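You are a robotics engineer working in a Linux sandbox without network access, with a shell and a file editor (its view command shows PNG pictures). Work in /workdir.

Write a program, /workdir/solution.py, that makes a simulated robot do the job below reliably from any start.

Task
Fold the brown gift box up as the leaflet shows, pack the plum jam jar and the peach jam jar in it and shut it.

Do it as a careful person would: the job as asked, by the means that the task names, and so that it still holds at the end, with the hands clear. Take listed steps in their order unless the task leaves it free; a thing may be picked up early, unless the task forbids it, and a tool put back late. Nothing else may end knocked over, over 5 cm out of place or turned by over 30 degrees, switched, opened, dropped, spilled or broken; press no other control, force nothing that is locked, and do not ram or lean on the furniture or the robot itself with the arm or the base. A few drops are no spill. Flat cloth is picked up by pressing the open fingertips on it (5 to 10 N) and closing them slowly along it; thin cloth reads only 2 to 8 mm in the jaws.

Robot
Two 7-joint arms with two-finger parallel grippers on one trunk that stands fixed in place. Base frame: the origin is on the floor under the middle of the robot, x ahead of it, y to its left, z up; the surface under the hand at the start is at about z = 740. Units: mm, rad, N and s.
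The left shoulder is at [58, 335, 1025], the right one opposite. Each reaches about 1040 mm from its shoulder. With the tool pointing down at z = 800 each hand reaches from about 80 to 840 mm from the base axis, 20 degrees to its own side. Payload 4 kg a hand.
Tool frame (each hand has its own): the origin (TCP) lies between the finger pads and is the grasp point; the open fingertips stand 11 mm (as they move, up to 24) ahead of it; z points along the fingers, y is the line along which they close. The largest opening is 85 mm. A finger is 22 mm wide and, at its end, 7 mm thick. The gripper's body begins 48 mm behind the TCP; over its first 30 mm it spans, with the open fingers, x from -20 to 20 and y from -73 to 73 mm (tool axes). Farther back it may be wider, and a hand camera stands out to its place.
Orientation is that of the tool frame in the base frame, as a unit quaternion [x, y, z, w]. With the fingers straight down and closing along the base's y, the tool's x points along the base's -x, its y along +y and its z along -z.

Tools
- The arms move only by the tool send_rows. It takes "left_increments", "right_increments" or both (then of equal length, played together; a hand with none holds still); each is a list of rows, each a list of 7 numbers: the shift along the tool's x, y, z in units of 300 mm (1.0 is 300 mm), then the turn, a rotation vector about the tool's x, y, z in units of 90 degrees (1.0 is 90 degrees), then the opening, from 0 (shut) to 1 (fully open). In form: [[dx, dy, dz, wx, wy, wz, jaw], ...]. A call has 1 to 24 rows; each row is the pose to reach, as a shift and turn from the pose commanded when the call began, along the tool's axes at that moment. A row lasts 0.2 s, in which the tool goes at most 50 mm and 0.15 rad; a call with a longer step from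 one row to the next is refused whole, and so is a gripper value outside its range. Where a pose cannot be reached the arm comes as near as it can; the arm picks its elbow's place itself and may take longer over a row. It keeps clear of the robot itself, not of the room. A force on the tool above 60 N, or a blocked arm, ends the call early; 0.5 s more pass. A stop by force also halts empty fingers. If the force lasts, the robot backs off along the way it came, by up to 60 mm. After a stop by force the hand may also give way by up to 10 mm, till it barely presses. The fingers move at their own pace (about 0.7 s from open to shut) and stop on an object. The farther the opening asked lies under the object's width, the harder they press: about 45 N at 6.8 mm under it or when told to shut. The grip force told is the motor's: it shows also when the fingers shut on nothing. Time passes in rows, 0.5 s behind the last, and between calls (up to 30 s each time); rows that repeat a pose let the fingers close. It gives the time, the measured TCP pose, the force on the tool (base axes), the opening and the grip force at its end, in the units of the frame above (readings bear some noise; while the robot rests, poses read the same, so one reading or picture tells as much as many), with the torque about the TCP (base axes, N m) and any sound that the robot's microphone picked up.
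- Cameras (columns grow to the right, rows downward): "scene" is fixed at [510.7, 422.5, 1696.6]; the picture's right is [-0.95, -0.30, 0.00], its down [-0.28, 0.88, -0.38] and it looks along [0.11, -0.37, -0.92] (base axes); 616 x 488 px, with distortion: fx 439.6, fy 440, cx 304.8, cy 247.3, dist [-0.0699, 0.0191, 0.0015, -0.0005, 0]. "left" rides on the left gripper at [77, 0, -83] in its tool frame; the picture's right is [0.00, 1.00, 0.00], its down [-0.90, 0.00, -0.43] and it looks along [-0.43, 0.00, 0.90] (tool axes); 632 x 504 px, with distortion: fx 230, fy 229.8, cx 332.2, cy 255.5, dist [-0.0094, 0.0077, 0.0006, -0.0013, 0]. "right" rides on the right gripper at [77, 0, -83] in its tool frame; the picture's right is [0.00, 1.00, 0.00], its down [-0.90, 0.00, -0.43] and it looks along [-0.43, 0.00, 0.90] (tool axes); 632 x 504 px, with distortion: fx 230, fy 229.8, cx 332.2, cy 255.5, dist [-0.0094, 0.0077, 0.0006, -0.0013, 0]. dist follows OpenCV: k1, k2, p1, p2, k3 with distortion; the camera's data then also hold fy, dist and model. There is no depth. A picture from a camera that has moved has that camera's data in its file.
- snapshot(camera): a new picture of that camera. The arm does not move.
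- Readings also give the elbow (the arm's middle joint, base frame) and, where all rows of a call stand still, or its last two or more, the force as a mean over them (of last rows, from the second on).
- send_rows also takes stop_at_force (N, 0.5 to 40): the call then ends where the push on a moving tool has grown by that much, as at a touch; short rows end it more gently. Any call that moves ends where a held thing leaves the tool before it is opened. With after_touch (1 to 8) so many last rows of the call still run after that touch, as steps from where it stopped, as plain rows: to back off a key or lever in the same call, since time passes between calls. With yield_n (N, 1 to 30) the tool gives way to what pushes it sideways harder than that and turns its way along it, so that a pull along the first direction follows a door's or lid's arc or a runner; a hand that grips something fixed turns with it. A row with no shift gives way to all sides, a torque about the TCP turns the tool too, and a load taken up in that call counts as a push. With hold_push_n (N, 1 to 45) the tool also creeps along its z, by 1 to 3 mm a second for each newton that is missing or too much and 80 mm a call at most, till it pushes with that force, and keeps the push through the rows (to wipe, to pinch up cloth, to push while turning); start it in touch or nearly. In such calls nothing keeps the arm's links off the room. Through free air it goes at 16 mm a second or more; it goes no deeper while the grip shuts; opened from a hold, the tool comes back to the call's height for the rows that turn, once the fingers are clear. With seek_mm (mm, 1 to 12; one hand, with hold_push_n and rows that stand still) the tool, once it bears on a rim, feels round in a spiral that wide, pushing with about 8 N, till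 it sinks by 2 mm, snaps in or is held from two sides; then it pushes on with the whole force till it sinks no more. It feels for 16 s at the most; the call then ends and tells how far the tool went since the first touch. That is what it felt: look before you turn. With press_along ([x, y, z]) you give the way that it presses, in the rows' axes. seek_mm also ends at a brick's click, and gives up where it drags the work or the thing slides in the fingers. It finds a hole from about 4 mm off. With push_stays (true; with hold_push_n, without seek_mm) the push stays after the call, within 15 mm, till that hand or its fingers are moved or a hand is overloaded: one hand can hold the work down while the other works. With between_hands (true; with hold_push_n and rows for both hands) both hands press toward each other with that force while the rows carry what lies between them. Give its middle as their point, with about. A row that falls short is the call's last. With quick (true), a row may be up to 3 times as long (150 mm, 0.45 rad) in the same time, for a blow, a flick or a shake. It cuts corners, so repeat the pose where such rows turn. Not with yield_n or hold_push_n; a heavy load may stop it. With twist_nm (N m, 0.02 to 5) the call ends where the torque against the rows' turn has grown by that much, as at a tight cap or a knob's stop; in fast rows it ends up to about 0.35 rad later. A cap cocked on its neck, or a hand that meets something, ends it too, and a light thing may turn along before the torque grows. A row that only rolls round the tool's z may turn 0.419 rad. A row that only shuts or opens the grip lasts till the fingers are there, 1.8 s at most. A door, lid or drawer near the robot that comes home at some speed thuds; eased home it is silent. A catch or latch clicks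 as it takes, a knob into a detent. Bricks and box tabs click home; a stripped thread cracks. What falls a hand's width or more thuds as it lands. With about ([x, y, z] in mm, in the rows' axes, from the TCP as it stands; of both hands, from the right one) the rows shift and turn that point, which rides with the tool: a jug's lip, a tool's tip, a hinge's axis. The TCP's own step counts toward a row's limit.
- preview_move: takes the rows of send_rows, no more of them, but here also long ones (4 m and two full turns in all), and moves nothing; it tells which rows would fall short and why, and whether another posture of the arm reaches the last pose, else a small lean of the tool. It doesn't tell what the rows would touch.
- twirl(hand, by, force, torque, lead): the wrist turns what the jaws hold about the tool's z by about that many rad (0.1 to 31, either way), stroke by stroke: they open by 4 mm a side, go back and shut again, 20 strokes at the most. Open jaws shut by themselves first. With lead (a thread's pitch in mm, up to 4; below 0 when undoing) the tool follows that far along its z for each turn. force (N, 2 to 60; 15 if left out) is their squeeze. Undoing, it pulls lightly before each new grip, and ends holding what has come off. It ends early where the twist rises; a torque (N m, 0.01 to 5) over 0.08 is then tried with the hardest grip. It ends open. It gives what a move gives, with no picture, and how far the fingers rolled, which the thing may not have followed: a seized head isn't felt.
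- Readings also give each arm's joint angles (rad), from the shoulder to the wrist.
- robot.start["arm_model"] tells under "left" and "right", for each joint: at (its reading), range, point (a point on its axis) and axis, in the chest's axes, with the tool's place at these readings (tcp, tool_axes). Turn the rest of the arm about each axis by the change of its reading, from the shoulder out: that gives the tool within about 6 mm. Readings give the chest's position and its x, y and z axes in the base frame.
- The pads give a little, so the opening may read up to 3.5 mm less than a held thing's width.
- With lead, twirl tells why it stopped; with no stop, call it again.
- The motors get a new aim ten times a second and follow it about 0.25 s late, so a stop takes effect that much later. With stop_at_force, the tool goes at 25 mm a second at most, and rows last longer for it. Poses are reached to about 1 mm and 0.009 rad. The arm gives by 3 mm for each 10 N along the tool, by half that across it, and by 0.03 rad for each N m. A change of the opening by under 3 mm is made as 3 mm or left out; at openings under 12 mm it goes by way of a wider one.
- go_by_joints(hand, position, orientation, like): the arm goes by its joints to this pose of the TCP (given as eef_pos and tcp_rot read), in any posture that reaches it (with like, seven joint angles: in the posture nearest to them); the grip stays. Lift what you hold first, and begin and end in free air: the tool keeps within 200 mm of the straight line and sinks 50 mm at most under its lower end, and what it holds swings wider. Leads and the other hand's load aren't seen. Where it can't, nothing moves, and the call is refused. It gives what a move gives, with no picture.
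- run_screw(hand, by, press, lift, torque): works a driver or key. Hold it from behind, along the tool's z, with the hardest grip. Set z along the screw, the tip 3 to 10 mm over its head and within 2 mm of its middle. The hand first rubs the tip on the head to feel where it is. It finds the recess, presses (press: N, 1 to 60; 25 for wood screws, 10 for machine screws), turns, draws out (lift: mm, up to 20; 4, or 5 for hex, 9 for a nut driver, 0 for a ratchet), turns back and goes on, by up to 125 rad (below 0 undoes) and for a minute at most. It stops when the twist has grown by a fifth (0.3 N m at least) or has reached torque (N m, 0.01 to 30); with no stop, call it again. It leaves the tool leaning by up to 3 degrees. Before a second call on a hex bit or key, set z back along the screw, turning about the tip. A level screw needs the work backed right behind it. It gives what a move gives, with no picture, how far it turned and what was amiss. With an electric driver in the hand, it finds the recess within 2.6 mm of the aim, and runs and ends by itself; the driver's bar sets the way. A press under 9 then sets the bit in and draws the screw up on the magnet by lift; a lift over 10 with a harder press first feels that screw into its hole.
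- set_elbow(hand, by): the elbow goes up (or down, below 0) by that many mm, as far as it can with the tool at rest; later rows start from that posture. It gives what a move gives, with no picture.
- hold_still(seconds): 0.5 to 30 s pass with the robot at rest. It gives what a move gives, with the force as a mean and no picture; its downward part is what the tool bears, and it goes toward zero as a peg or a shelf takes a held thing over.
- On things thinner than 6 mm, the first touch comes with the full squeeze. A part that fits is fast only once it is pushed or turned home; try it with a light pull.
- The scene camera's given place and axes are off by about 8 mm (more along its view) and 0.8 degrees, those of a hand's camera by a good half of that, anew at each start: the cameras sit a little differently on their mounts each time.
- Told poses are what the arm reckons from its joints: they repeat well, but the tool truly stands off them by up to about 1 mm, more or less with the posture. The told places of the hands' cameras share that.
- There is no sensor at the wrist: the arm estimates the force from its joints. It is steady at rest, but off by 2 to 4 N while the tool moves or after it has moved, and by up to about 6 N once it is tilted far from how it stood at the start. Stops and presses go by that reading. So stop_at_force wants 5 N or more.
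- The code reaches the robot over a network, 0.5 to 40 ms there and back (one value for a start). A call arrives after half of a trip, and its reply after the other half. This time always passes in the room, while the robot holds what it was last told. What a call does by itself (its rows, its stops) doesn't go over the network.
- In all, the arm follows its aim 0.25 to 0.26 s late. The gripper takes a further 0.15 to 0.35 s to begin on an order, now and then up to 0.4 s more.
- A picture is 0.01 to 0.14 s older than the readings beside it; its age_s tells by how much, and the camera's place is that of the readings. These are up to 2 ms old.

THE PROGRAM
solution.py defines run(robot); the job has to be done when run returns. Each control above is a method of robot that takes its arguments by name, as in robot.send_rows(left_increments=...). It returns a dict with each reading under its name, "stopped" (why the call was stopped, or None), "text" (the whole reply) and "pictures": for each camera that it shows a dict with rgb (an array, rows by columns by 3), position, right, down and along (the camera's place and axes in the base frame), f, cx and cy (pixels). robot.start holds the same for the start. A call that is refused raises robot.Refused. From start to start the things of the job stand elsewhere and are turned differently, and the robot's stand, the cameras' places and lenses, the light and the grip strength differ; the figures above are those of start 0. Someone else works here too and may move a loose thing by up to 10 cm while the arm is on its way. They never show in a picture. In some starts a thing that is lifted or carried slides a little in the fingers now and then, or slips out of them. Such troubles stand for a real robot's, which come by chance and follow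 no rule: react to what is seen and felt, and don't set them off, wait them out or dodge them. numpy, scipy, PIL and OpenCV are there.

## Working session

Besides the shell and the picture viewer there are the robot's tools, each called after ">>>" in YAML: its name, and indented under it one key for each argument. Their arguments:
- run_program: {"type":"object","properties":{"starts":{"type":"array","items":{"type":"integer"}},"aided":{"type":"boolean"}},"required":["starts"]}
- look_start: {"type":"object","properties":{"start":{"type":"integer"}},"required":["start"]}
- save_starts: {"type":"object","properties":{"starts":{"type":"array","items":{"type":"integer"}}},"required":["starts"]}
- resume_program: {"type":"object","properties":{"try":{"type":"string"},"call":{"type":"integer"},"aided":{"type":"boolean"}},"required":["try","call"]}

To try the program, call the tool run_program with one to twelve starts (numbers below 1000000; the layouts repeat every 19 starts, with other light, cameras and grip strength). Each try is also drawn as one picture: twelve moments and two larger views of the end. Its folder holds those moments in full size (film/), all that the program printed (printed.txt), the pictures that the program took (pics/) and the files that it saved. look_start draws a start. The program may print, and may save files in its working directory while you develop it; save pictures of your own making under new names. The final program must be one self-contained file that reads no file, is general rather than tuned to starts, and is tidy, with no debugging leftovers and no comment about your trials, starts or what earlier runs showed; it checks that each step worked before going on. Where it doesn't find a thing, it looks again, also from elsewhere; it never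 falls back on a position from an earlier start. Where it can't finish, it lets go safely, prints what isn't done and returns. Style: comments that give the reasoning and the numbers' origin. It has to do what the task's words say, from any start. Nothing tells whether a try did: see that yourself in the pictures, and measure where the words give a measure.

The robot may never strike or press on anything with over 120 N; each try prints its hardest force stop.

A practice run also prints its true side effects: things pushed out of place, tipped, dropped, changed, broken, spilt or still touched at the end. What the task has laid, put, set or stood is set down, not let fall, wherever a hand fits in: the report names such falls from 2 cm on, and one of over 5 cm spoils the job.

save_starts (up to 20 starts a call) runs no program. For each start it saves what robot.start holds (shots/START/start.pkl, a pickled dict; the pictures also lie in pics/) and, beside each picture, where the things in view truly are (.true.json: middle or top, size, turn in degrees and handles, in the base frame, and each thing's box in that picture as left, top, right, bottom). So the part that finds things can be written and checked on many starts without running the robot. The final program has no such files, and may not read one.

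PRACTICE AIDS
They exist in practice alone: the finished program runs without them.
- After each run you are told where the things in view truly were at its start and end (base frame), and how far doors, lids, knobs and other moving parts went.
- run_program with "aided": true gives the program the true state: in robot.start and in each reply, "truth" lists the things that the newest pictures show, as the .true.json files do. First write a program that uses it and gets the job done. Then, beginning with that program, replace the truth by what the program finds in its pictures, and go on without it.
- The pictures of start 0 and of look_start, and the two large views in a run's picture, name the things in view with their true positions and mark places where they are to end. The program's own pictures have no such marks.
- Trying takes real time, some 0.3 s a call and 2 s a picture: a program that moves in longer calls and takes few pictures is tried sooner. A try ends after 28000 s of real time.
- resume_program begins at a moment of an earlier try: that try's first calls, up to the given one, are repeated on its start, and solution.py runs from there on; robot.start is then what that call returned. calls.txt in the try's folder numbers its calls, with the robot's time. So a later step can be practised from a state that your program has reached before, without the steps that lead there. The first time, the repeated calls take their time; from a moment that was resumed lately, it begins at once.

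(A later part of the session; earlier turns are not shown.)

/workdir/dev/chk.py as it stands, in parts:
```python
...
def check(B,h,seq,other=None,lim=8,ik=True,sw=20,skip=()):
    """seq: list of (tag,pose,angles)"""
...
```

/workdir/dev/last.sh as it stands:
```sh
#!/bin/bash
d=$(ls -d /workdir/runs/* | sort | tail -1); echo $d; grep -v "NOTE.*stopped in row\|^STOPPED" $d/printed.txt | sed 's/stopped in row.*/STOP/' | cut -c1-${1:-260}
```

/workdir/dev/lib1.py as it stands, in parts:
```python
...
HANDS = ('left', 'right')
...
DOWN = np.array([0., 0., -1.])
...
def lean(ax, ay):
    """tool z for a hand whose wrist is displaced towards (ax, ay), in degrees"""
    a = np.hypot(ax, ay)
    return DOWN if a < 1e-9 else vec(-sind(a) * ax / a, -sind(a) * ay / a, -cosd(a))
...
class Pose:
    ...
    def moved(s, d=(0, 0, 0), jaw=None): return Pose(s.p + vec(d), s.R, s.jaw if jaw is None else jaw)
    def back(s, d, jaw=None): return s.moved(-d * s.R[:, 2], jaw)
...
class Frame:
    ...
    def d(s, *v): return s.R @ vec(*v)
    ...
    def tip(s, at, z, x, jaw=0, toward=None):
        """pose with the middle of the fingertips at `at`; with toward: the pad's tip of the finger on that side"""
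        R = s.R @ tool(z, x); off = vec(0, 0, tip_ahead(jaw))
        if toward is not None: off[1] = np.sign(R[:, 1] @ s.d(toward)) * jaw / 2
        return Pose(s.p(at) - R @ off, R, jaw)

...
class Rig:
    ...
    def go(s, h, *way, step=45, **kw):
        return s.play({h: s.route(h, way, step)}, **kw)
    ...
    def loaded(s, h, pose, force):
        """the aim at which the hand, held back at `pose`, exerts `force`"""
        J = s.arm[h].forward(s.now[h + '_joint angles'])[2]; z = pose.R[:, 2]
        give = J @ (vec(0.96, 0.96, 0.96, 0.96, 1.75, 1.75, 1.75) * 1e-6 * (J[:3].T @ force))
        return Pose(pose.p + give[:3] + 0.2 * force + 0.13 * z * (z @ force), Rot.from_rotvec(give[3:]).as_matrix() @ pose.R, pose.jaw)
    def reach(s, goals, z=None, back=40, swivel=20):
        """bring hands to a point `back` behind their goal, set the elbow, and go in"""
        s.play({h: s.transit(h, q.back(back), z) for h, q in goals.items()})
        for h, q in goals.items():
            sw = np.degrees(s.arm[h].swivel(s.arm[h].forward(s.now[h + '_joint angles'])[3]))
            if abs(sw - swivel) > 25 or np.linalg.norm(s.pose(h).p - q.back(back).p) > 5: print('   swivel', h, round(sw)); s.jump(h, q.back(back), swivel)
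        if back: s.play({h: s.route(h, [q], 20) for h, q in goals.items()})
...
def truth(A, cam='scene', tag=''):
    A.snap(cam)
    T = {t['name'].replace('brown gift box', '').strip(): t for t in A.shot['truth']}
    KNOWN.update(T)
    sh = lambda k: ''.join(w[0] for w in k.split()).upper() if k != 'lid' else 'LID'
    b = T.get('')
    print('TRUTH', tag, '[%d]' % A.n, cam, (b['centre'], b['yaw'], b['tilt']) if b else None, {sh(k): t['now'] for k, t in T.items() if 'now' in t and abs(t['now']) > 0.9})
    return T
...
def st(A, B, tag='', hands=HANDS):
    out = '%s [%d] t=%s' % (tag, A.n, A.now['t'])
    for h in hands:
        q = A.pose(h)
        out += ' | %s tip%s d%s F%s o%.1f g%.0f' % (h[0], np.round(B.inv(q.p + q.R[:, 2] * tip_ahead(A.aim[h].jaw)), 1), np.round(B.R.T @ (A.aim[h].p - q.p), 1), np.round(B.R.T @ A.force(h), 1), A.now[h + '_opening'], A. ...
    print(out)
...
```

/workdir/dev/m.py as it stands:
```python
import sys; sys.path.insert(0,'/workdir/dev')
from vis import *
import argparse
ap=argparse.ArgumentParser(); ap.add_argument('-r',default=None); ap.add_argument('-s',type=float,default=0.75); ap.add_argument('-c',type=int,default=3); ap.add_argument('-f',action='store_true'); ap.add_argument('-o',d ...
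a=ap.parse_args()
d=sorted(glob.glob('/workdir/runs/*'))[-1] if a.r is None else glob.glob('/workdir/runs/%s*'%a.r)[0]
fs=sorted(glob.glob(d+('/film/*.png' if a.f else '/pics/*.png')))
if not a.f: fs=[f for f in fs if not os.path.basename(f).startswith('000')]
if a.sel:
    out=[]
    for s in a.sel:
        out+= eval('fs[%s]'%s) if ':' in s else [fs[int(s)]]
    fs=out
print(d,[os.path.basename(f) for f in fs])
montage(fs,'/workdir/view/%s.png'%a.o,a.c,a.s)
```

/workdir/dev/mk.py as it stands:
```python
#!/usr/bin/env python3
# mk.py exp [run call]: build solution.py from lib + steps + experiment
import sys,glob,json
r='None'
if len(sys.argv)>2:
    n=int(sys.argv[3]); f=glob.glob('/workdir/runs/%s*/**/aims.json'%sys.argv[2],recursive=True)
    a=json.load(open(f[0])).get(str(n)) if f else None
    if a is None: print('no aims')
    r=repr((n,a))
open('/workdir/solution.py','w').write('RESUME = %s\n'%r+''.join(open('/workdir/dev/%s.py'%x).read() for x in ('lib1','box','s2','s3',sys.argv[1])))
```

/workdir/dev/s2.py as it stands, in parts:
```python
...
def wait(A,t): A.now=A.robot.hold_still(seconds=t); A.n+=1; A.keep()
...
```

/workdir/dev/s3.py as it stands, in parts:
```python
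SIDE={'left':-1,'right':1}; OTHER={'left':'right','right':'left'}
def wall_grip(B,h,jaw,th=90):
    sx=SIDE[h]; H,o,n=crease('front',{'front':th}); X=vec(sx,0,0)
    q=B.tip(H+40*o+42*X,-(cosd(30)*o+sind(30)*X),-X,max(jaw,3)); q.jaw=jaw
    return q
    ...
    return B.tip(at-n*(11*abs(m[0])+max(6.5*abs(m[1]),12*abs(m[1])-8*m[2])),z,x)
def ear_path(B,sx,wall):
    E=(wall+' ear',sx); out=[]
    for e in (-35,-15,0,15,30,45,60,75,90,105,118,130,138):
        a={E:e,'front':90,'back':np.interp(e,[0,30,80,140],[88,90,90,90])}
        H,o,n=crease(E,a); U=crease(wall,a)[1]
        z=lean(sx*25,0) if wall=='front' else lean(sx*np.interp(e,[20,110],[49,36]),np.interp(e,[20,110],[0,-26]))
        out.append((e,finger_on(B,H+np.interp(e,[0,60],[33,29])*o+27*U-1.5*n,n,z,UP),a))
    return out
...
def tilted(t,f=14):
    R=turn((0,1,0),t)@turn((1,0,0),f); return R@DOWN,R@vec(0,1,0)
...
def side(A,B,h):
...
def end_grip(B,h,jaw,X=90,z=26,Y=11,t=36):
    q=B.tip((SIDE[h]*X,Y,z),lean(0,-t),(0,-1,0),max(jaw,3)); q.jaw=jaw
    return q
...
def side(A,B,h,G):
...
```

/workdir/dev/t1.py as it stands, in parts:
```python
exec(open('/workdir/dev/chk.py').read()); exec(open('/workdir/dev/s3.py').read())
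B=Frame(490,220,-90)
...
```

>>> resume_program:
  try: "028_start3"
  call: 77
  aided: true

```text
start 3: the program ran to its end; ended at 192 s after 23 calls; force stops 0; side effects: gift box right front ear is still touched; gift box right back ear is still touched; picture: runs/029_start3/film.png
truly, at the start (base frame, mm): brown gift box middle [572.0, 196.0, 741.0], turned -90.0 degrees; plum jam jar middle [549.0, -171.0, 763.0], turned -87.0 degrees; brown gift box inside top [576.0, 196.0, 743.0], turned -90.0 degrees; peach jam jar middle [636.0, -196.0, 763.0], turned -86.0 degrees; brown gift box left front ear middle [488.0, 310.0, 741.0], turned to -0.0 degrees (shut 90.0, open 0.0); brown gift box front wall middle [487.0, 197.0, 741.0], turned to 0.0 degrees (shut 90.0, open 0.0); brown gift box left outer wall middle [573.0, 321.0, 741.0], turned to -0.0 degrees (shut 90.0, open 0.0); brown gift box left wall top middle [573.0, 356.0, 741.0], turned to 0.0 degrees (shut 90.0, open 0.0); brown gift box left inner wall middle [573.0, 390.0, 741.0], turned to 0.0 degrees (shut 90.0, open 0.0); brown gift box right inner wall middle [571.0, 2.0, 741.0], turned to 0.0 degrees (shut 90.0, open 0.0); brown gift box right front ear middle [487.0, 83.0, 741.0], turned to -0.0 degrees (shut 90.0, open 0.0); brown gift box left back ear middle [657.0, 310.0, 741.0], turned to 0.0 degrees (shut 90.0, open 0.0); brown gift box back wall middle [658.0, 196.0, 741.0], turned to -0.0 degrees (shut 90.0, open 0.0); brown gift box right wall top middle [571.0, 36.0, 741.0], turned to 0.0 degrees (shut 90.0, open 0.0); brown gift box right outer wall middle [571.0, 71.0, 741.0], turned to -0.0 degrees (shut 90.0, open 0.0); brown gift box right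 back ear middle [656.0, 82.0, 741.0], turned to 0.0 degrees (shut 90.0, open 0.0)
truly, at the end (base frame, mm): brown gift box middle [494.0, 235.0, 741.0], turned -94.0 degrees; plum jam jar middle [549.0, -171.0, 763.0], turned -87.0 degrees; brown gift box inside top [498.0, 235.0, 743.0], turned -94.0 degrees; peach jam jar middle [636.0, -196.0, 763.0], turned -86.0 degrees; brown gift box right front ear middle [458.0, 147.0, 772.0], turned to 90.3 degrees (shut 90.0, open 0.0); brown gift box right back ear middle [520.0, 143.0, 773.0], turned to 90.2 degrees (shut 90.0, open 0.0); brown gift box right outer wall middle [486.0, 110.0, 742.0], turned to 0.8 degrees (shut 90.0, open 0.0); brown gift box right wall top middle [484.0, 75.0, 743.0], turned to 1.2 degrees (shut 90.0, open 0.0); brown gift box right lid wing middle [546.0, 126.0, 857.0], turned to 0.0 degrees (shut 90.0, open 0.0); brown gift box left front ear middle [469.0, 333.0, 772.0], turned to 74.9 degrees (shut 90.0, open 0.0); brown gift box left lid wing middle [560.0, 336.0, 857.0], turned to 0.0 degrees (shut 90.0, open 0.0); brown gift box front wall middle [440.0, 238.0, 773.0], turned to 89.6 degrees (shut 90.0, open 0.0); brown gift box back wall middle [549.0, 232.0, 773.0], turned to 87.6 degrees (shut 90.0, open 0.0); brown gift box left inner wall middle [503.0, 374.0, 775.0], turned to 29.8 degrees (shut 90.0, open 0.0); brown gift box right inner wall middle [482.0, 41.0, 744.0], turned to 0.3 degrees (shut 90.0, open 0.0); brown gift box left back ear middle [532.0, 329.0, 773.0], turned to 75.4 degrees (shut 90.0, open 0.0)
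truly, parts that move: brown gift box left front ear turns from 90 (shut) to 0 (open) degrees: -0 at the start, -0 to 100.3 on the way, 74.9 at the end; brown gift box front wall turns from 90 (shut) to 0 (open) degrees: 0 at the start, 0 to 90.2 on the way, 89.6 at the end; brown gift box left outer wall turns from 90 (shut) to 0 (open) degrees: -0 at the start, -0 to 12.5 on the way, -0 at the end; brown gift box left wall top turns from 90 (shut) to 0 (open) degrees: 0 at the start, 0 to 156.3 on the way, 108.4 at the end; brown gift box left inner wall turns from 90 (shut) to 0 (open) degrees: 0 at the start, 0 to 59.9 on the way, 29.8 at the end; brown gift box right inner wall turns from 90 (shut) to 0 (open) degrees: 0 at the start, -0.1 to 0.3 on the way, 0.3 at the end; brown gift box right front ear turns from 90 (shut) to 0 (open) degrees: -0 at the start, -0 to 93.2 on the way, 90.3 at the end; brown gift box left back ear turns from 90 (shut) to 0 (open) degrees: 0 at the start, 0 to 100.3 on the way, 75.4 at the end
-0.2 -0.8] F[-0.8  0.7  1.9] o3.0 g28
under [83] t=175.9 | l tip[-194.1  -12.    18.5] d[ 0.1  0.  -0.5] F[-3.3  2.7  2.5] o0.0 g27 | r tip[90.6 10.6 26.9] d[  3.3  -3.2 -14.2] F[ 1.   1.3 18.1] o2.7 g29
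TRUTH  [84] left ([494.0, 235.0, 742.0], -94.0, 0) {'LIW': 9.8, 'RFE': 90.3, 'RBE': 90.2, 'LWT': 10.7, 'RWT': 1.2, 'LOW': 12.5, 'FW': 89.8, 'BW': 85.9, 'LFE': 74.9}
roll 9 [85] t=180.3 | l tip[-71.7 -12.4  50.1] d[ 0.2  0.4 -1.1] F[-2.8  2.7  3.9] o58.1 g1
TRUTH  [86] left ([494.0, 235.0, 741.0], -94.0, 0) {'RFE': 90.4, 'LFE': 94.7, 'RBE': 90.3, 'LBE': 94.4, 'LIW': 8.3, 'LOW': 1.8, 'RWT': 1.2, 'LWT': 149.2, 'FW': 89.6}
roll 11 [87] t=181.3 | l tip[-73.8 -13.1  42.8] d[-0.1  1.1 -1.1] F[0.2 0.4 4.6] o44.8 g0
TRUTH  [88] left ([494.0, 235.0, 741.0], -94.0, 0) {'RFE': 90.5, 'LFE': 89.0, 'RBE': 90.3, 'LBE': 89.1, 'LIW': 7.5, 'RWT': 1.2, 'FW': 89.6, 'LWT': 147.4}
roll 13 [89] t=182.7 | l tip[-77.6 -12.2  32.8] d[-0.4  0.2 -1.3] F[0.1 1.  4.9] o33.8 g0
TRUTH  [90] left ([494.0, 235.0, 741.0], -94.0, 0) {'LFE': 92.5, 'RFE': 90.4, 'RBE': 90.3, 'LBE': 92.4, 'LIW': 7.5, 'RWT': 1.2, 'FW': 89.6, 'LWT': 150.2}
roll 15 [91] t=184.2 | l tip[-83.7 -12.3  24.1] d[-0.3  0.3 -1.1] F[ 0.9 -0.   6.9] o22.4 g0
TRUTH  [92] left ([494.0, 235.0, 741.0], -94.0, 0) {'LFE': 100.1, 'RFE': 90.4, 'RBE': 90.3, 'LBE': 99.6, 'LIW': 7.5, 'RWT': 1.2, 'LWT': 156.0, 'FW': 89.6}
roll 16 [93] t=185.5 | l tip[-87.4 -12.4  23.4] d[ 0.3  0.4 -1.4] F[ 0.1 -0.8  5.4] o16.3 g1
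TRUTH  [94] left ([494.0, 235.0, 741.0], -94.0, 0) {'LFE': 100.2, 'RFE': 90.4, 'RBE': 90.3, 'LIW': 7.3, 'LBE': 99.8, 'LWT': 156.3, 'RWT': 1.2, 'FW': 89.7}
   joints left [0.145, 0.578, 0.192, 2.182, -0.686, 0.19, 0.74] [289.1, 302.0, 1377.0]
squeezed [95] t=187.0 | l tip[-87.1 -11.9  22.5] d[-2.6 -0.  -4.5] F[ 3.2 -1.9 14.4] o14.4 g10 | r tip[90.7 10.  25.9] d[  3.3  -2.6 -13.2] F[ 1.8  0.2 17.3] o2.7 g27
TRUTH  [96] left ([494.0, 235.0, 741.0], -94.0, 0) {'LFE': 100.3, 'RFE': 90.3, 'RBE': 90.2, 'LIW': 8.7, 'LBE': 100.3, 'LWT': 155.7, 'RWT': 1.2, 'FW': 89.7}
squeezed [97] t=188.7 | l tip[-91.6 -11.   23.2] d[ 1.7 -0.9 -4.9] F[-2.6 -2.2 15. ] o6.1 g20 | r tip[90.6  9.7 25.4] d[  3.4  -2.3 -12.7] F[ 1.1  0.1 16.7] o2.7 g28
TRUTH  [98] left ([494.0, 235.0, 741.0], -94.0, 0) {'LFE': 90.2, 'RFE': 90.2, 'RBE': 90.1, 'LIW': 59.9, 'LBE': 90.6, 'LWT': 108.4, 'RWT': 1.2, 'FW': 89.6}
TRUTH free [100] left ([494.0, 235.0, 741.0], -94.0, 0) {'RFE': 90.3, 'RBE': 90.2, 'RWT': 1.2, 'LFE': 74.9, 'FW': 89.6, 'BW': 87.6, 'LIW': 29.8, 'LBE': 75.4}
```

```bash
cd /workdir; python3 dev/m.py -s 0.7 -c 3 -- 1 2 3 6 8 9; dev/last.sh 250 | head -12
```

```text
/workdir/runs/029_start3 ['106_left.png', '112_left.png', '114_left.png', '121_left.png', '125_left.png', '127_left.png']
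/workdir/runs/029_start3
TRUTH  [79] left ([495.0, 235.0, 742.0], -94.0, 0) {'RFE': 90.3, 'RBE': 90.4, 'LFE': 74.8, 'FW': 89.8, 'BW': 85.6, 'LBE': 75.3}
[494.6850158  234.79670997 740.        ] -94.2195212757678
 [79] t=167.2 | l tip[-82.2 -60.7 109.9] d[-0.7 -0.7  0.3] F[-0.   0.6  3.6] o25.8 g0 | r tip[90.4 10.8 27.8] d[-0.5 -0.5  0.3] F[-1.2  1.7 -0.2] o2.7 g28
   joints left [-0.906, 1.15, -0.115, 1.356, -0.667, 1.361, 1.168] [292.9, 635.0, 1197.1]
tipped [81] t=173.0 | l tip[-249.8  -11.9   20.5] d[-0.2 -0.1 -0.5] F[-0.4  1.2  3.1] o0.0 g27 | r tip[96.2 10.6 29.3] d[-0.4 -0.2 -0.8] F[-0.8  0.7  1.9] o3.0 g28
under [83] t=175.9 | l tip[-194.1  -12.    18.5] d[ 0.1  0.  -0.5] F[-3.3  2.7  2.5] o0.0 g27 | r tip[90.6 10.6 26.9] d[  3.3  -3.2 -14.2] F[ 1.   1.3 18.1] o2.7 g29
TRUTH  [84] left ([494.0, 235.0, 742.0], -94.0, 0) {'LIW': 9.8, 'RFE': 90.3, 'RBE': 90.2, 'LWT': 10.7, 'RWT': 1.2, 'LOW': 12.5, 'FW': 89.8, 'BW': 85.9, 'LFE': 74.9}
roll 9 [85] t=180.3 | l tip[-71.7 -12.4  50.1] d[ 0.2  0.4 -1.1] F[-2.8  2.7  3.9] o58.1 g1
TRUTH  [86] left ([494.0, 235.0, 741.0], -94.0, 0) {'RFE': 90.4, 'LFE': 94.7, 'RBE': 90.3, 'LBE': 94.4, 'LIW': 8.3, 'LOW': 1.8, 'RWT': 1.2, 'LWT': 149.2, 'FW': 89.6}
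roll 11 [87] t=181.3 | l tip[-73.8 -13.1  42.8] d[-0.1  1.1 -1.1] F[0.2 0.4 4.6] o44.8 g0
TRUTH  [88] left ([494.0, 235.0, 741.0], -94.0, 0) {'RFE': 90.5, 'LFE': 89.0, 'RBE': 90.3, 'LBE': 89.1, 'LIW': 7.5, 'RWT': 1.2, 'FW': 89.6, 'LWT': 147.4}
```

View /workdir/view/a.png

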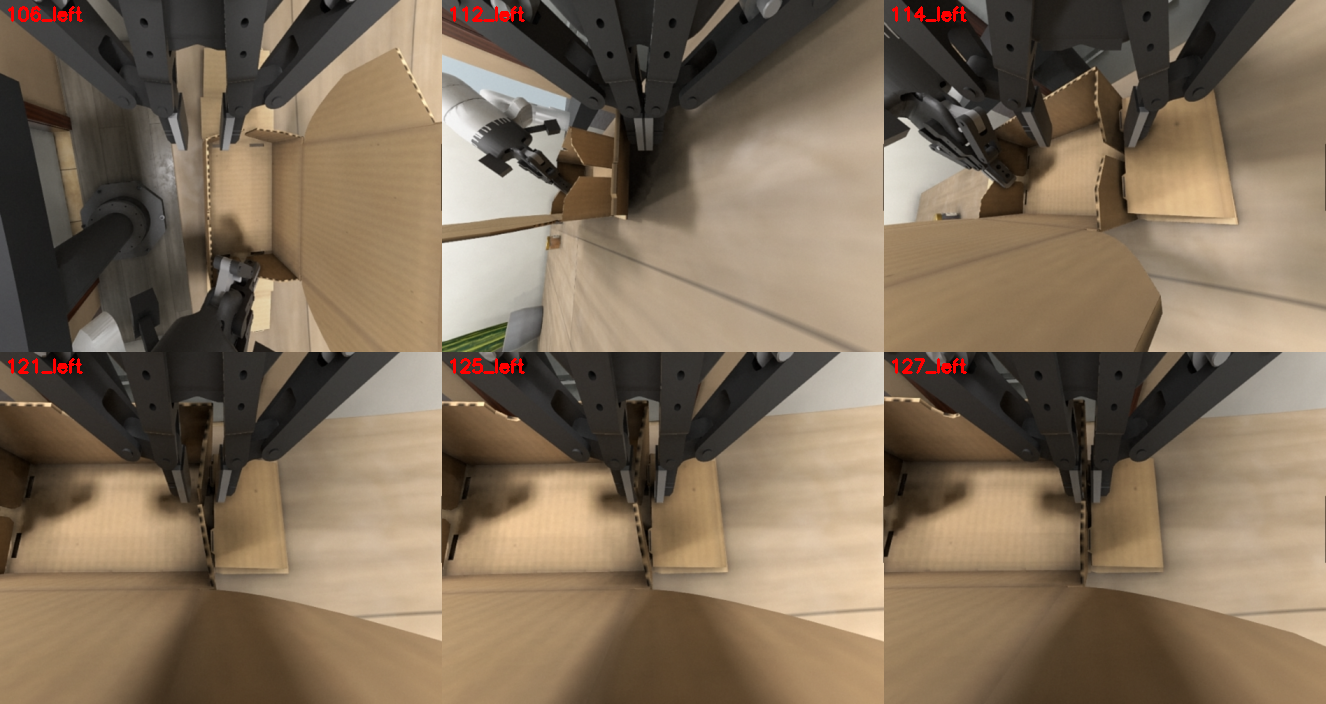

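```bash
cd /workdir; python3 - <<'E'
s=open('dev/s3.py').read()
s=s.replace("def ear_path(B,sx,wall):","def ear_path(B,sx,wall,top=155):")
s=s.replace("for e in (-35,-15,0,15,30,45,60,75,90,105,118,130,138):","for e in (-35,-15,0,15,30,45,60,75,90,105,118,130,143,top):")
s=s.replace("z=lean(sx*25,0) if wall=='front' else","z=lean(sx*25,np.interp(e,[90,150],[0,8])) if wall=='front' else")
s=s.replace("[0,-26]))","[0,-26])-np.interp(e,[110,150],[0,4]))")
s=s.replace("o+27*U-1.5*n","o+30*U-1.5*n")
open('dev/s3.py','w').write(s)
E
cat > dev/t2.py <<'E'
exec(open('/workdir/dev/chk.py').read()); exec(open('/workdir/dev/s3.py').read())
for B in (Frame(495,235,-94),):
  for h in HANDS:
    sx=SIDE[h]; H=end_grip(B,'right',3) if h=='left' else wall_grip(B,'left',3)
    for w in ('front','back'):
        check(B,h,[(e,q,{**a,('front ear',sx):90} if w=='back' else a) for e,q,a in ear_path(B,sx,w)][7::2],other=H,lim=8)
E
python3 dev/t2.py
```

```text
75 |  q[-0.7  0.8 -0.5  1.8 -0.1  0.7  2. ] sw20 w[ 483  487 1074] | f+/front earL 1.7 | f-/front earL -0.0 | other 118
105 |  q[-0.6  0.8 -0.5  1.8 -0.1  0.8  2. ] sw20 w[ 500  471 1074] | f+/front earL 0.0 | f-/front earL 1.2 | other 106
130 |  q[-0.6  0.8 -0.5  1.7 -0.1  0.8  2.1] sw20 w[ 517  456 1072] | f+/front earL 0.0 | link/wingL 4.5 | other 96
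155 |  q[-0.5  0.8 -0.5  1.7 -0.1  0.9  2.2] sw20 w[ 526  444 1071] | f+/front earL 1.6 | link/wingL 6.3 | other 86
75 |  q[-0.8  0.9 -0.4  1.8 -0.6  0.7  2.3] sw20 w[ 463  563 1011] | f+/back earL -0.0 | other 153
105 |  q[-0.8  0.9 -0.4  2.  -1.   0.5  2.5] sw20 w[ 409  528 1011] | f+/back earL -0.0 | f-/back earL 2.1 | other 128
130 |  q[-0.8  0.9 -0.4  2.1 -1.3  0.5  2.7] sw20 w[ 393  509 1005] | f+/back earL 0.2 | f-/back earL 0.0 | link/front earL 5.0 | other 110
155 |  q[-0.8  0.9 -0.4  2.1 -1.4  0.5  2.8] sw20 w[ 389  498 1000] | f+/back earL 2.8 | f-/back earL 0.0 | link/front earL 2.0 | other 98
75 |  q[ 0.4  0.9 -0.4  1.6  0.   0.4  0.8] sw20 w[ 448  -13 1074] | f+/front earR -0.0 | f-/front earR 1.7 | other 89
105 |  q[ 0.4  0.9 -0.4  1.6 -0.   0.5  0.9] sw20 w[ 467    1 1074] | f+/front earR 1.2 | f-/front earR -0.0 | other 74
130 |  q[ 0.4  0.9 -0.4  1.5 -0.1  0.6  1.1] sw20 w[ 486   13 1072] | f-/front earR -0.0 | link/wingR 4.5 | other 61
155 |  q[ 0.5  1.  -0.4  1.4 -0.1  0.6  1.2] sw20 w[ 497   24 1071] | f-/front earR 1.6 | link/wingR 6.3 | other 48
75 |  q[ 0.3  0.9 -0.4  1.9  0.4 -0.3  0.2] sw20 w[ 418  -86 1011] | f-/back earR -0.0 | other 125
105 |  q[ 0.5  0.9 -0.4  1.9 -0.3 -0.4  0.6] sw20 w[ 369  -43 1011] | f+/back earR 2.1 | f-/back earR -0.0 | other 102
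130 |  q[ 0.5  0.9 -0.4  1.9 -0.4 -0.5  0.6] sw20 w[ 356  -23 1005] | f+/back earR -0.0 | f-/back earR 0.2 | link/front earR 5.0 | other 89
155 |  q[ 0.5  0.9 -0.4  1.9 -0.4 -0.5  0.6] sw20 w[353 -11 999] | f+/back earR 0.0 | f-/back earR 2.8 | link/front earR 2.0 | other 81
```

```bash
cd /workdir; cat >> dev/s3.py <<'E'
def ear(A,B,h,wall,first=0,top=155,dwell=6):
    sx=SIDE[h]; P=[q for _,q,_ in ear_path(B,sx,wall,top)]
    A.reach({h:P[first]},back=60,swivel=20)
    A.go(h,*P[first:],step=12); wait(A,dwell); truth(A,h,'max')
    A.go(h,*P[:6:-1],P[7].moved(B.d(sx*15,0,0)),P[7].moved(B.d(sx*15,0,0)).back(70)); truth(A,h,'free')
E
cat > dev/e15.py <<'E'
def run(robot):
    A=Rig(robot); B=Frame(494.6,234.8,-94.2)
    G=end_grip(B,'right',0,90,28); A.go('right',G,A.loaded('right',G,DOWN*10),A.loaded('right',G,DOWN*20))
    ear(A,B,'left','back',4); ear(A,B,'left','front',4)
    side(A,B,'left',G)
E
python3 dev/mk.py e15 028 77
```

```text
(no output)
```

>>> resume_program:
  try: "028_start3"
  call: 77
  aided: true

```text
start 3: the program ran to its end; ended at 222 s after 37 calls; force stops 0; side effects: gift box right front ear is still touched; gift box right back ear is still touched; picture: runs/030_start3/film.png
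truly, at the start (base frame, mm): brown gift box middle [572.0, 196.0, 741.0], turned -90.0 degrees; plum jam jar middle [549.0, -171.0, 763.0], turned -87.0 degrees; brown gift box inside top [576.0, 196.0, 743.0], turned -90.0 degrees; peach jam jar middle [636.0, -196.0, 763.0], turned -86.0 degrees; brown gift box left front ear middle [488.0, 310.0, 741.0], turned to -0.0 degrees (shut 90.0, open 0.0); brown gift box front wall middle [487.0, 197.0, 741.0], turned to 0.0 degrees (shut 90.0, open 0.0); brown gift box left outer wall middle [573.0, 321.0, 741.0], turned to -0.0 degrees (shut 90.0, open 0.0); brown gift box left wall top middle [573.0, 356.0, 741.0], turned to 0.0 degrees (shut 90.0, open 0.0); brown gift box left inner wall middle [573.0, 390.0, 741.0], turned to 0.0 degrees (shut 90.0, open 0.0); brown gift box right inner wall middle [571.0, 2.0, 741.0], turned to 0.0 degrees (shut 90.0, open 0.0); brown gift box right front ear middle [487.0, 83.0, 741.0], turned to -0.0 degrees (shut 90.0, open 0.0); brown gift box left back ear middle [657.0, 310.0, 741.0], turned to 0.0 degrees (shut 90.0, open 0.0); brown gift box back wall middle [658.0, 196.0, 741.0], turned to -0.0 degrees (shut 90.0, open 0.0); brown gift box right wall top middle [571.0, 36.0, 741.0], turned to 0.0 degrees (shut 90.0, open 0.0); brown gift box right outer wall middle [571.0, 71.0, 741.0], turned to -0.0 degrees (shut 90.0, open 0.0); brown gift box right back ear middle [656.0, 82.0, 741.0], turned to 0.0 degrees (shut 90.0, open 0.0)
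truly, at the end (base frame, mm): brown gift box middle [496.0, 235.0, 742.0], turned -94.0 degrees; plum jam jar middle [549.0, -171.0, 763.0], turned -87.0 degrees; brown gift box inside top [500.0, 235.0, 743.0], turned -94.0 degrees; peach jam jar middle [636.0, -196.0, 763.0], turned -86.0 degrees; brown gift box right front ear middle [460.0, 147.0, 771.0], turned to 89.9 degrees (shut 90.0, open 0.0); brown gift box right back ear middle [520.0, 143.0, 772.0], turned to 89.9 degrees (shut 90.0, open 0.0); brown gift box right outer wall middle [487.0, 110.0, 742.0], turned to 0.6 degrees (shut 90.0, open 0.0); brown gift box left inner wall middle [503.0, 339.0, 811.0], turned to 46.5 degrees (shut 90.0, open 0.0); brown gift box right wall top middle [485.0, 75.0, 742.0], turned to 1.2 degrees (shut 90.0, open 0.0); brown gift box right lid wing middle [545.0, 126.0, 857.0], turned to 0.0 degrees (shut 90.0, open 0.0); brown gift box left wall top middle [505.0, 367.0, 793.0], turned to 55.4 degrees (shut 90.0, open 0.0); brown gift box left front ear middle [472.0, 327.0, 771.0], turned to 88.5 degrees (shut 90.0, open 0.0); brown gift box left lid wing middle [560.0, 336.0, 857.0], turned to 0.0 degrees (shut 90.0, open 0.0); brown gift box front wall middle [442.0, 239.0, 773.0], turned to 90.7 degrees (shut 90.0, open 0.0); brown gift box back wall middle [550.0, 231.0, 773.0], turned to 88.7 degrees (shut 90.0, open 0.0); brown gift box right inner wall middle [482.0, 41.0, 744.0], turned to 1.0 degrees (shut 90.0, open 0.0)
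truly, parts that move: brown gift box left front ear turns from 90 (shut) to 0 (open) degrees: -0 at the start, -0 to 151.2 on the way, 88.5 at the end; brown gift box front wall turns from 90 (shut) to 0 (open) degrees: 0 at the start, 0 to 90.7 on the way, 90.7 at the end; brown gift box left outer wall turns from 90 (shut) to 0 (open) degrees: -0 at the start, -0 to 90.4 on the way, 89 at the end; brown gift box left wall top turns from 90 (shut) to 0 (open) degrees: 0 at the start, 0 to 99.3 on the way, 55.4 at the end; brown gift box left inner wall turns from 90 (shut) to 0 (open) degrees: 0 at the start, 0 to 77.3 on the way, 46.5 at the end; brown gift box right inner wall turns from 90 (shut) to 0 (open) degrees: 0 at the start, -0.1 to 1 on the way, 1 at the end; brown gift box right front ear turns from 90 (shut) to 0 (open) degrees: -0 at the start, -0 to 93 on the way, 89.9 at the end; brown gift box left back ear turns from 90 (shut) to 0 (open) degrees: 0 at the start, 0 to 149.8 on the way, 89.4 at the end
 2.6] o0.0 g26 | r tip[91.1 10.7 25.1] d[  3.   -2.7 -12.5] F[ 1.7  0.  16.6] o2.7 g28
TRUTH  [98] left ([496.0, 234.0, 742.0], -94.0, 0) {'RFE': 90.3, 'LIW': 7.5, 'RBE': 90.3, 'LWT': 8.2, 'RWT': 1.2, 'LOW': 15.7, 'FW': 90.4, 'BW': 87.8, 'RIW': 1.0, 'LFE': 88.4}
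roll 9 [99] t=211.8 | l tip[-71.5 -11.9  49.7] d[ 0.  -0.2 -0.7] F[-0.5  1.9  5.2] o58.9 g1
TRUTH  [100] left ([496.0, 234.0, 741.0], -94.0, 0) {'LWT': 81.6, 'RFE': 90.3, 'LIW': 9.4, 'LFE': 90.0, 'LOW': 90.4, 'RBE': 90.3, 'LBE': 90.0, 'RWT': 1.2, 'FW': 90.5}
roll 11 [101] t=212.8 | l tip[-73.9 -11.8  42.1] d[ 0.  -0.2 -0.4] F[-1.3 -0.5  5.7] o45.2 g1
TRUTH  [102] left ([496.0, 234.0, 741.0], -94.0, 0) {'LWT': 99.3, 'RFE': 90.3, 'LIW': 16.0, 'LFE': 90.0, 'LOW': 90.4, 'RBE': 90.3, 'LBE': 90.0, 'RWT': 1.2, 'FW': 90.5}
roll 13 [103] t=214.3 | l tip[-77.8 -12.   31.1] d[-0.3 -0.   0.4] F[-0.2 -0.4  5.1] o34.6 g1
TRUTH  [104] left ([496.0, 234.0, 741.0], -94.0, 0) {'LWT': 99.1, 'LFE': 89.9, 'LIW': 43.7, 'RFE': 90.3, 'LOW': 90.4, 'RBE': 90.2, 'LBE': 90.0, 'RWT': 1.2, 'FW': 90.6}
roll 15 [105] t=215.8 | l tip[-83.  -12.   24.5] d[-0.9 -0.1 -1.5] F[1.8 0.5 8.2] o23.6 g7
TRUTH  [106] left ([496.0, 234.0, 741.0], -94.0, 0) {'LFE': 89.5, 'LIW': 62.7, 'LWT': 98.1, 'LOW': 89.2, 'RFE': 90.2, 'RBE': 90.2, 'LBE': 89.4, 'RWT': 1.2, 'FW': 90.6}
roll 16 [107] t=217.1 | l tip[-84.  -11.7  24.7] d[-2.7 -0.3 -2.7] F[ 5.2  0.6 10.2] o22.0 g26
TRUTH  [108] left ([496.0, 234.0, 741.0], -94.0, 0) {'LFE': 89.4, 'LIW': 70.5, 'LWT': 92.5, 'LOW': 89.1, 'RFE': 90.2, 'RBE': 90.1, 'LBE': 89.4, 'RWT': 1.2, 'FW': 90.6}
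   joints left [-0.002, 0.574, 0.002, 2.169, -0.202, 0.162, 0.272] [288.1, 336.0, 1378.0]
squeezed [109] t=218.1 | l tip[-84.5 -11.6  24.6] d[-4.7 -0.5 -6.6] F[ 8.  -1.2 18.4] o21.3 g29 | r tip[91.2 10.4 24.6] d[  3.   -2.4 -12. ] F[ 1.   0.4 15.3] o2.7 g28
TRUTH  [110] left ([496.0, 234.0, 741.0], -94.0, 0) {'LFE': 89.4, 'LIW': 75.4, 'LOW': 89.0, 'LWT': 89.1, 'RFE': 90.1, 'RBE': 90.1, 'LBE': 89.4, 'RWT': 1.2, 'FW': 90.6}
squeezed [111] t=219.0 | l tip[-84.8 -11.7  24.9] d[-4.5 -0.4 -6.6] F[ 8.1 -1.  18.7] o20.9 g28 | r tip[91.2 10.4 24.6] d[  3.   -2.4 -12. ] F[ 1.   0.3 15.3] o2.7 g28
TRUTH  [112] left ([496.0, 234.0, 741.0], -94.0, 0) {'LFE': 89.4, 'LIW': 77.3, 'LOW': 89.0, 'LWT': 87.8, 'RFE': 90.1, 'RBE': 90.1, 'LBE': 89.4, 'RWT': 1.2, 'FW': 90.6}
TRUTH free [114] left ([496.0, 235.0, 742.0], -94.0, 0) {'RFE': 89.9, 'RBE': 90.0, 'LIW': 46.5, 'RWT': 1.2, 'LWT': 55.4, 'LFE': 88.5, 'FW': 90.7, 'BW': 88.7, 'RIW': 1.0}
```

```bash
cd /workdir; dev/last.sh 250
```

```text
/workdir/runs/030_start3
TRUTH max [83] left ([495.0, 236.0, 742.0], -94.0, 0) {'RFE': 90.2, 'LBE': 149.6, 'RBE': 90.2, 'LFE': 74.9, 'BW': 86.8, 'FW': 90.1}
TRUTH free [85] left ([495.0, 236.0, 742.0], -94.0, 0) {'RFE': 90.1, 'RBE': 90.2, 'FW': 90.2, 'BW': 87.0, 'LFE': 59.6}
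TRUTH max [90] left ([494.0, 236.0, 742.0], -94.0, 0) {'LFE': 150.3, 'RFE': 90.2, 'RBE': 90.2, 'LBE': 88.4, 'FW': 90.3, 'BW': 87.4}
TRUTH free [92] left ([494.0, 236.0, 742.0], -94.0, 0) {'RFE': 90.2, 'RBE': 90.2, 'FW': 90.3, 'BW': 87.5, 'LFE': 88.5}
   swivel left -1
   jump left like [-1.12  1.23 -0.53  1.34 -0.31  1.23  0.91] 0.0 got [-1.114, 1.232, -0.524, 1.344, -0.323, 1.229, 0.916] t 202.9 [ 0.1  0.4 -0.6]
   joints left [-1.114, 1.232, -0.524, 1.344, -0.323, 1.229, 0.916] [229.2, 688.1, 1168.0]
tipped [95] t=204.5 | l tip[-250.3  -11.7   19.3] d[ 0.3 -0.3  0.8] F[1.4 3.  2.1] o0.0 g26 | r tip[96.5 11.4 28.9] d[-0.5 -0.5 -0.6] F[-0.4  1.4  0.5] o2.7 g28
under [97] t=207.4 | l tip[-194.2  -11.9   17.7] d[ 0.3 -0.   0.4] F[-1.9  2.   2.6] o0.0 g26 | r tip[91.1 10.7 25.1] d[  3.   -2.7 -12.5] F[ 1.7  0.  16.6] o2.7 g28
TRUTH  [98] left ([496.0, 234.0, 742.0], -94.0, 0) {'RFE': 90.3, 'LIW': 7.5, 'RBE': 90.3, 'LWT': 8.2, 'RWT': 1.2, 'LOW': 15.7, 'FW': 90.4, 'BW': 87.8, 'RIW': 1.0, 'LFE': 88.4}
roll 9 [99] t=211.8 | l tip[-71.5 -11.9  49.7] d[ 0.  -0.2 -0.7] F[-0.5  1.9  5.2] o58.9 g1
TRUTH  [100] left ([496.0, 234.0, 741.0], -94.0, 0) {'LWT': 81.6, 'RFE': 90.3, 'LIW': 9.4, 'LFE': 90.0, 'LOW': 90.4, 'RBE': 90.3, 'LBE': 90.0, 'RWT': 1.2, 'FW': 90.5}
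roll 11 [101] t=212.8 | l tip[-73.9 -11.8  42.1] d[ 0.  -0.2 -0.4] F[-1.3 -0.5  5.7] o45.2 g1
TRUTH  [102] left ([496.0, 234.0, 741.0], -94.0, 0) {'LWT': 99.3, 'RFE': 90.3, 'LIW': 16.0, 'LFE': 90.0, 'LOW': 90.4, 'RBE': 90.3, 'LBE': 90.0, 'RWT': 1.2, 'FW': 90.5}
roll 13 [103] t=214.3 | l tip[-77.8 -12.   31.1] d[-0.3 -0.   0.4] F[-0.2 -0.4  5.1] o34.6 g1
TRUTH  [104] left ([496.0, 234.0, 741.0], -94.0, 0) {'LWT': 99.1, 'LFE': 89.9, 'LIW': 43.7, 'RFE': 90.3, 'LOW': 90.4, 'RBE': 90.2, 'LBE': 90.0, 'RWT': 1.2, 'FW': 90.6}
roll 15 [105] t=215.8 | l tip[-83.  -12.   24.5] d[-0.9 -0.1 -1.5] F[1.8 0.5 8.2] o23.6 g7
TRUTH  [106] left ([496.0, 234.0, 741.0], -94.0, 0) {'LFE': 89.5, 'LIW': 62.7, 'LWT': 98.1, 'LOW': 89.2, 'RFE': 90.2, 'RBE': 90.2, 'LBE': 89.4, 'RWT': 1.2, 'FW': 90.6}
roll 16 [107] t=217.1 | l tip[-84.  -11.7  24.7] d[-2.7 -0.3 -2.7] F[ 5.2  0.6 10.2] o22.0 g26
TRUTH  [108] left ([496.0, 234.0, 741.0], -94.0, 0) {'LFE': 89.4, 'LIW': 70.5, 'LWT': 92.5, 'LOW': 89.1, 'RFE': 90.2, 'RBE': 90.1, 'LBE': 89.4, 'RWT': 1.2, 'FW': 90.6}
   joints left [-0.002, 0.574, 0.002, 2.169, -0.202, 0.162, 0.272] [288.1, 336.0, 1378.0]
squeezed [109] t=218.1 | l tip[-84.5 -11.6  24.6] d[-4.7 -0.5 -6.6] F[ 8.  -1.2 18.4] o21.3 g29 | r tip[91.2 10.4 24.6] d[  3.   -2.4 -12. ] F[ 1.   0.4 15.3] o2.7 g28
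TRUTH  [110] left ([496.0, 234.0, 741.0], -94.0, 0) {'LFE': 89.4, 'LIW': 75.4, 'LOW': 89.0, 'LWT': 89.1, 'RFE': 90.1, 'RBE': 90.1, 'LBE': 89.4, 'RWT': 1.2, 'FW': 90.6}
squeezed [111] t=219.0 | l tip[-84.8 -11.7  24.9] d[-4.5 -0.4 -6.6] F[ 8.1 -1.  18.7] o20.9 g28 | r tip[91.2 10.4 24.6] d[  3.   -2.4 -12. ] F[ 1.   0.3 15.3] o2.7 g28
TRUTH  [112] left ([496.0, 234.0, 741.0], -94.0, 0) {'LFE': 89.4, 'LIW': 77.3, 'LOW': 89.0, 'LWT': 87.8, 'RFE': 90.1, 'RBE': 90.1, 'LBE': 89.4, 'RWT': 1.2, 'FW': 90.6}
TRUTH free [114] left ([496.0, 235.0, 742.0], -94.0, 0) {'RFE': 89.9, 'RBE': 90.0, 'LIW': 46.5, 'RWT': 1.2, 'LWT': 55.4, 'LFE': 88.5, 'FW': 90.7, 'BW': 88.7, 'RIW': 1.0}
```

```bash
cd /workdir; cat > dev/e16.py <<'E'
def run(robot):
    A=Rig(robot); B=Frame(496,234.3,-94.2); h='left'; sx=-1
    def at(j,z,t=0,cmd=None):
        q=B.tip((sx*94.8,-12,z),*tilted(sx*t),j,toward=(sx,0,0)); q.jaw=j if cmd is None else cmd
        return q
    A.go(h,at(33,22),step=6); st(A,B,'33',[h]); truth(A,h)
    for j,z in ((28,21),(24,22),(20,24),(16,26),(12.5,28)):
        A.go(h,at(j,z),at(j,z)); st(A,B,str(j),[h]); truth(A,h)
    A.go(h,at(9.7,29,0,0),at(9.7,29,0,0)); st(A,B,'shut',[h]); truth(A,h)
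    for z in (24,19):
        A.go(h,at(9.7,z,0,0),step=2); st(A,B,'down',[h]); truth(A,h)
    q=at(9.7,27,0,30); A.go(h,q,q,q,q.back(90)); truth(A,h,'free')
E
python3 dev/mk.py e16 030 104
```

```text
(no output)
```

>>> resume_program:
  try: "030_start3"
  call: 104
  aided: true

```text
start 3: the program ran to its end; ended at 232 s after 22 calls; force stops 0; side effects: gift box right front ear is still touched; gift box right back ear is still touched; picture: runs/031_start3/film.png
truly, at the start (base frame, mm): brown gift box middle [572.0, 196.0, 741.0], turned -90.0 degrees; plum jam jar middle [549.0, -171.0, 763.0], turned -87.0 degrees; brown gift box inside top [576.0, 196.0, 743.0], turned -90.0 degrees; peach jam jar middle [636.0, -196.0, 763.0], turned -86.0 degrees; brown gift box left front ear middle [488.0, 310.0, 741.0], turned to -0.0 degrees (shut 90.0, open 0.0); brown gift box front wall middle [487.0, 197.0, 741.0], turned to 0.0 degrees (shut 90.0, open 0.0); brown gift box left outer wall middle [573.0, 321.0, 741.0], turned to -0.0 degrees (shut 90.0, open 0.0); brown gift box left wall top middle [573.0, 356.0, 741.0], turned to 0.0 degrees (shut 90.0, open 0.0); brown gift box left inner wall middle [573.0, 390.0, 741.0], turned to 0.0 degrees (shut 90.0, open 0.0); brown gift box right inner wall middle [571.0, 2.0, 741.0], turned to 0.0 degrees (shut 90.0, open 0.0); brown gift box right front ear middle [487.0, 83.0, 741.0], turned to -0.0 degrees (shut 90.0, open 0.0); brown gift box left back ear middle [657.0, 310.0, 741.0], turned to 0.0 degrees (shut 90.0, open 0.0); brown gift box back wall middle [658.0, 196.0, 741.0], turned to -0.0 degrees (shut 90.0, open 0.0); brown gift box right wall top middle [571.0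, 36.0, 741.0], turned to 0.0 degrees (shut 90.0, open 0.0); brown gift box right outer wall middle [571.0, 71.0, 741.0], turned to -0.0 degrees (shut 90.0, open 0.0); brown gift box right back ear middle [656.0, 82.0, 741.0], turned to 0.0 degrees (shut 90.0, open 0.0)
truly, at the end (base frame, mm): brown gift box middle [496.0, 234.0, 742.0], turned -94.0 degrees; plum jam jar middle [549.0, -171.0, 763.0], turned -87.0 degrees; brown gift box inside top [500.0, 234.0, 743.0], turned -94.0 degrees; peach jam jar middle [636.0, -196.0, 763.0], turned -86.0 degrees; brown gift box right front ear middle [460.0, 147.0, 771.0], turned to 90.0 degrees (shut 90.0, open 0.0); brown gift box right back ear middle [520.0, 142.0, 772.0], turned to 90.0 degrees (shut 90.0, open 0.0); brown gift box right outer wall middle [487.0, 110.0, 742.0], turned to 0.8 degrees (shut 90.0, open 0.0); brown gift box right wall top middle [485.0, 75.0, 743.0], turned to 1.2 degrees (shut 90.0, open 0.0); brown gift box left wall top middle [503.0, 324.0, 805.0], turned to 81.4 degrees (shut 90.0, open 0.0); brown gift box right lid wing middle [546.0, 125.0, 857.0], turned to 0.0 degrees (shut 90.0, open 0.0); brown gift box left lid wing middle [561.0, 335.0, 857.0], turned to 0.0 degrees (shut 90.0, open 0.0); brown gift box front wall middle [443.0, 238.0, 773.0], turned to 90.6 degrees (shut 90.0, open 0.0); brown gift box back wall middle [551.0, 230.0, 773.0], turned to 88.4 degrees (shut 90.0, open 0.0); brown gift box left inner wall middle [502.0, 321.0, 775.0], turned to 97.9 degrees (shut 90.0, open 0.0); brown gift box right inner wall middle [482.0, 41.0, 744.0], turned to 1.0 degrees (shut 90.0, open 0.0); brown gift box left outer wall middle [503.0, 328.0, 773.0], turned to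 89.6 degrees (shut 90.0, open 0.0)
truly, parts that move: brown gift box left front ear turns from 90 (shut) to 0 (open) degrees: -0 at the start, -0 to 151.2 on the way, 89.5 at the end; brown gift box front wall turns from 90 (shut) to 0 (open) degrees: 0 at the start, 0 to 90.6 on the way, 90.6 at the end; brown gift box left outer wall turns from 90 (shut) to 0 (open) degrees: -0 at the start, -0 to 90.4 on the way, 89.6 at the end; brown gift box left wall top turns from 90 (shut) to 0 (open) degrees: 0 at the start, 0 to 99.3 on the way, 81.4 at the end; brown gift box left inner wall turns from 90 (shut) to 0 (open) degrees: 0 at the start, 0 to 99.2 on the way, 97.9 at the end; brown gift box right inner wall turns from 90 (shut) to 0 (open) degrees: 0 at the start, -0.1 to 1 on the way, 1 at the end; brown gift box right front ear turns from 90 (shut) to 0 (open) degrees: -0 at the start, -0 to 93 on the way, 90 at the end; brown gift box left back ear turns from 90 (shut) to 0 (open) degrees: 0 at the start, 0 to 149.8 on the way, 89.5 at the end
8.3}
28 [107] t=216.8 | l tip[-81.5 -11.8  20.8] d[ 0.7 -0.2  0.2] F[-2.2  0.6  4.5] o27.0 g2
TRUTH  [108] left ([496.0, 234.0, 742.0], -94.0, 0) {'LFE': 89.8, 'LIW': 59.8, 'LOW': 90.3, 'LWT': 99.0, 'RFE': 90.3, 'RBE': 90.3, 'LBE': 89.8, 'RWT': 1.2, 'FW': 90.6}
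  NOTE[109] stopped in row 2 (left hand): the held thing left the tool; the commanded pose is now the measured one
24 [110] t=219.8 | l tip[-82.9 -12.1  22.2] d[ 0.1  0.  -0.2] F[-0.9  0.5  4.5] o24.3 g3
TRUTH  [111] left ([496.0, 234.0, 742.0], -94.0, 0) {'LFE': 89.5, 'LIW': 62.9, 'LOW': 89.3, 'LWT': 97.9, 'RFE': 90.1, 'RBE': 90.1, 'LBE': 89.4, 'RWT': 1.2, 'FW': 90.6}
20 [112] t=221.2 | l tip[-84.6 -12.1  24.3] d[-0.2  0.  -0.3] F[0.3 2.1 4.1] o22.4 g10
TRUTH  [113] left ([496.0, 235.0, 742.0], -94.0, 1) {'LFE': 89.4, 'LIW': 71.6, 'LOW': 89.1, 'LWT': 91.7, 'RFE': 89.8, 'RBE': 89.8, 'LBE': 89.4, 'RWT': 1.2, 'FW': 90.6}
16 [114] t=223.0 | l tip[-86.4 -11.5  25.7] d[-0.2 -0.5  0.3] F[-0.3  0.8  3.5] o19.8 g16
TRUTH  [115] left ([496.0, 235.0, 743.0], -94.0, 1) {'LFE': 89.4, 'LIW': 83.8, 'LOW': 89.0, 'LWT': 83.2, 'RFE': 89.5, 'RBE': 89.5, 'LBE': 89.4, 'RWT': 1.2, 'FW': 90.6}
  NOTE[116] heard: click, click
  NOTE[116] stopped in row 2 (left hand): the held thing left the tool; the commanded pose is now the measured one
12.5 [117] t=225.8 | l tip[-88.8 -12.1  28.2] d[ 0.2  0.1 -0.2] F[-0.4  0.6  2.9] o13.3 g0
TRUTH  [118] left ([496.0, 234.0, 742.0], -94.0, 0) {'LWT': 80.3, 'LFE': 89.5, 'LIW': 98.9, 'LOW': 89.6, 'RFE': 89.9, 'RBE': 89.9, 'LBE': 89.5, 'RWT': 1.2, 'FW': 90.6}
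shut [119] t=227.5 | l tip[-90.  -12.   29.4] d[-0.  -0.1 -0.1] F[-0.7  0.6  3. ] o9.5 g33
TRUTH  [120] left ([496.0, 234.0, 742.0], -94.0, 0) {'LWT': 81.2, 'LFE': 89.5, 'LIW': 99.2, 'LOW': 89.8, 'RFE': 90.1, 'RBE': 90.1, 'LBE': 89.5, 'RWT': 1.2, 'FW': 90.6}
down [121] t=228.7 | l tip[-90.  -12.2  28.5] d[-0.   0.1 -4.2] F[-0.1  2.   8.5] o9.5 g32
TRUTH  [122] left ([496.0, 234.0, 742.0], -94.0, 0) {'LWT': 81.2, 'LFE': 89.5, 'LIW': 99.2, 'LOW': 90.0, 'RFE': 90.2, 'RBE': 90.2, 'LBE': 89.5, 'RWT': 1.2, 'FW': 90.6}
down [123] t=229.9 | l tip[-89.9 -12.1  28.4] d[-0.   0.1 -9.1] F[ 0.1 -2.5 17.8] o9.5 g33
TRUTH  [124] left ([496.0, 234.0, 742.0], -94.0, 0) {'LWT': 81.2, 'LFE': 89.5, 'LIW': 99.2, 'LOW': 90.0, 'RFE': 90.1, 'RBE': 90.1, 'LBE': 89.5, 'RWT': 1.2, 'FW': 90.6}
TRUTH free [126] left ([496.0, 234.0, 742.0], -94.0, 0) {'RFE': 90.0, 'RBE': 90.0, 'RWT': 1.2, 'LWT': 81.4, 'FW': 90.6, 'LFE': 89.5, 'BW': 88.4, 'LIW': 97.9, 'RIW': 1.0}
```

```bash
cd /workdir; dev/last.sh 250 | head -12
```

```text
/workdir/runs/031_start3
33 [105] t=215.3 | l tip[-78.3 -11.1  22.4] d[ 0.1 -0.9 -0.4] F[-0.5  0.4  5.7] o34.6 g0
TRUTH  [106] left ([496.0, 234.0, 741.0], -94.0, 0) {'LIW': 51.0, 'LFE': 89.8, 'LOW': 90.3, 'LWT': 99.1, 'RFE': 90.3, 'RBE': 90.2, 'LBE': 89.8, 'RWT': 1.2, 'FW': 90.6, 'BW': 88.3}
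28 [107] t=216.8 | l tip[-81.5 -11.8  20.8] d[ 0.7 -0.2  0.2] F[-2.2  0.6  4.5] o27.0 g2
TRUTH  [108] left ([496.0, 234.0, 742.0], -94.0, 0) {'LFE': 89.8, 'LIW': 59.8, 'LOW': 90.3, 'LWT': 99.0, 'RFE': 90.3, 'RBE': 90.3, 'LBE': 89.8, 'RWT': 1.2, 'FW': 90.6}
24 [110] t=219.8 | l tip[-82.9 -12.1  22.2] d[ 0.1  0.  -0.2] F[-0.9  0.5  4.5] o24.3 g3
TRUTH  [111] left ([496.0, 234.0, 742.0], -94.0, 0) {'LFE': 89.5, 'LIW': 62.9, 'LOW': 89.3, 'LWT': 97.9, 'RFE': 90.1, 'RBE': 90.1, 'LBE': 89.4, 'RWT': 1.2, 'FW': 90.6}
20 [112] t=221.2 | l tip[-84.6 -12.1  24.3] d[-0.2  0.  -0.3] F[0.3 2.1 4.1] o22.4 g10
TRUTH  [113] left ([496.0, 235.0, 742.0], -94.0, 1) {'LFE': 89.4, 'LIW': 71.6, 'LOW': 89.1, 'LWT': 91.7, 'RFE': 89.8, 'RBE': 89.8, 'LBE': 89.4, 'RWT': 1.2, 'FW': 90.6}
16 [114] t=223.0 | l tip[-86.4 -11.5  25.7] d[-0.2 -0.5  0.3] F[-0.3  0.8  3.5] o19.8 g16
TRUTH  [115] left ([496.0, 235.0, 743.0], -94.0, 1) {'LFE': 89.4, 'LIW': 83.8, 'LOW': 89.0, 'LWT': 83.2, 'RFE': 89.5, 'RBE': 89.5, 'LBE': 89.4, 'RWT': 1.2, 'FW': 90.6}
  NOTE[116] heard: click, click
```

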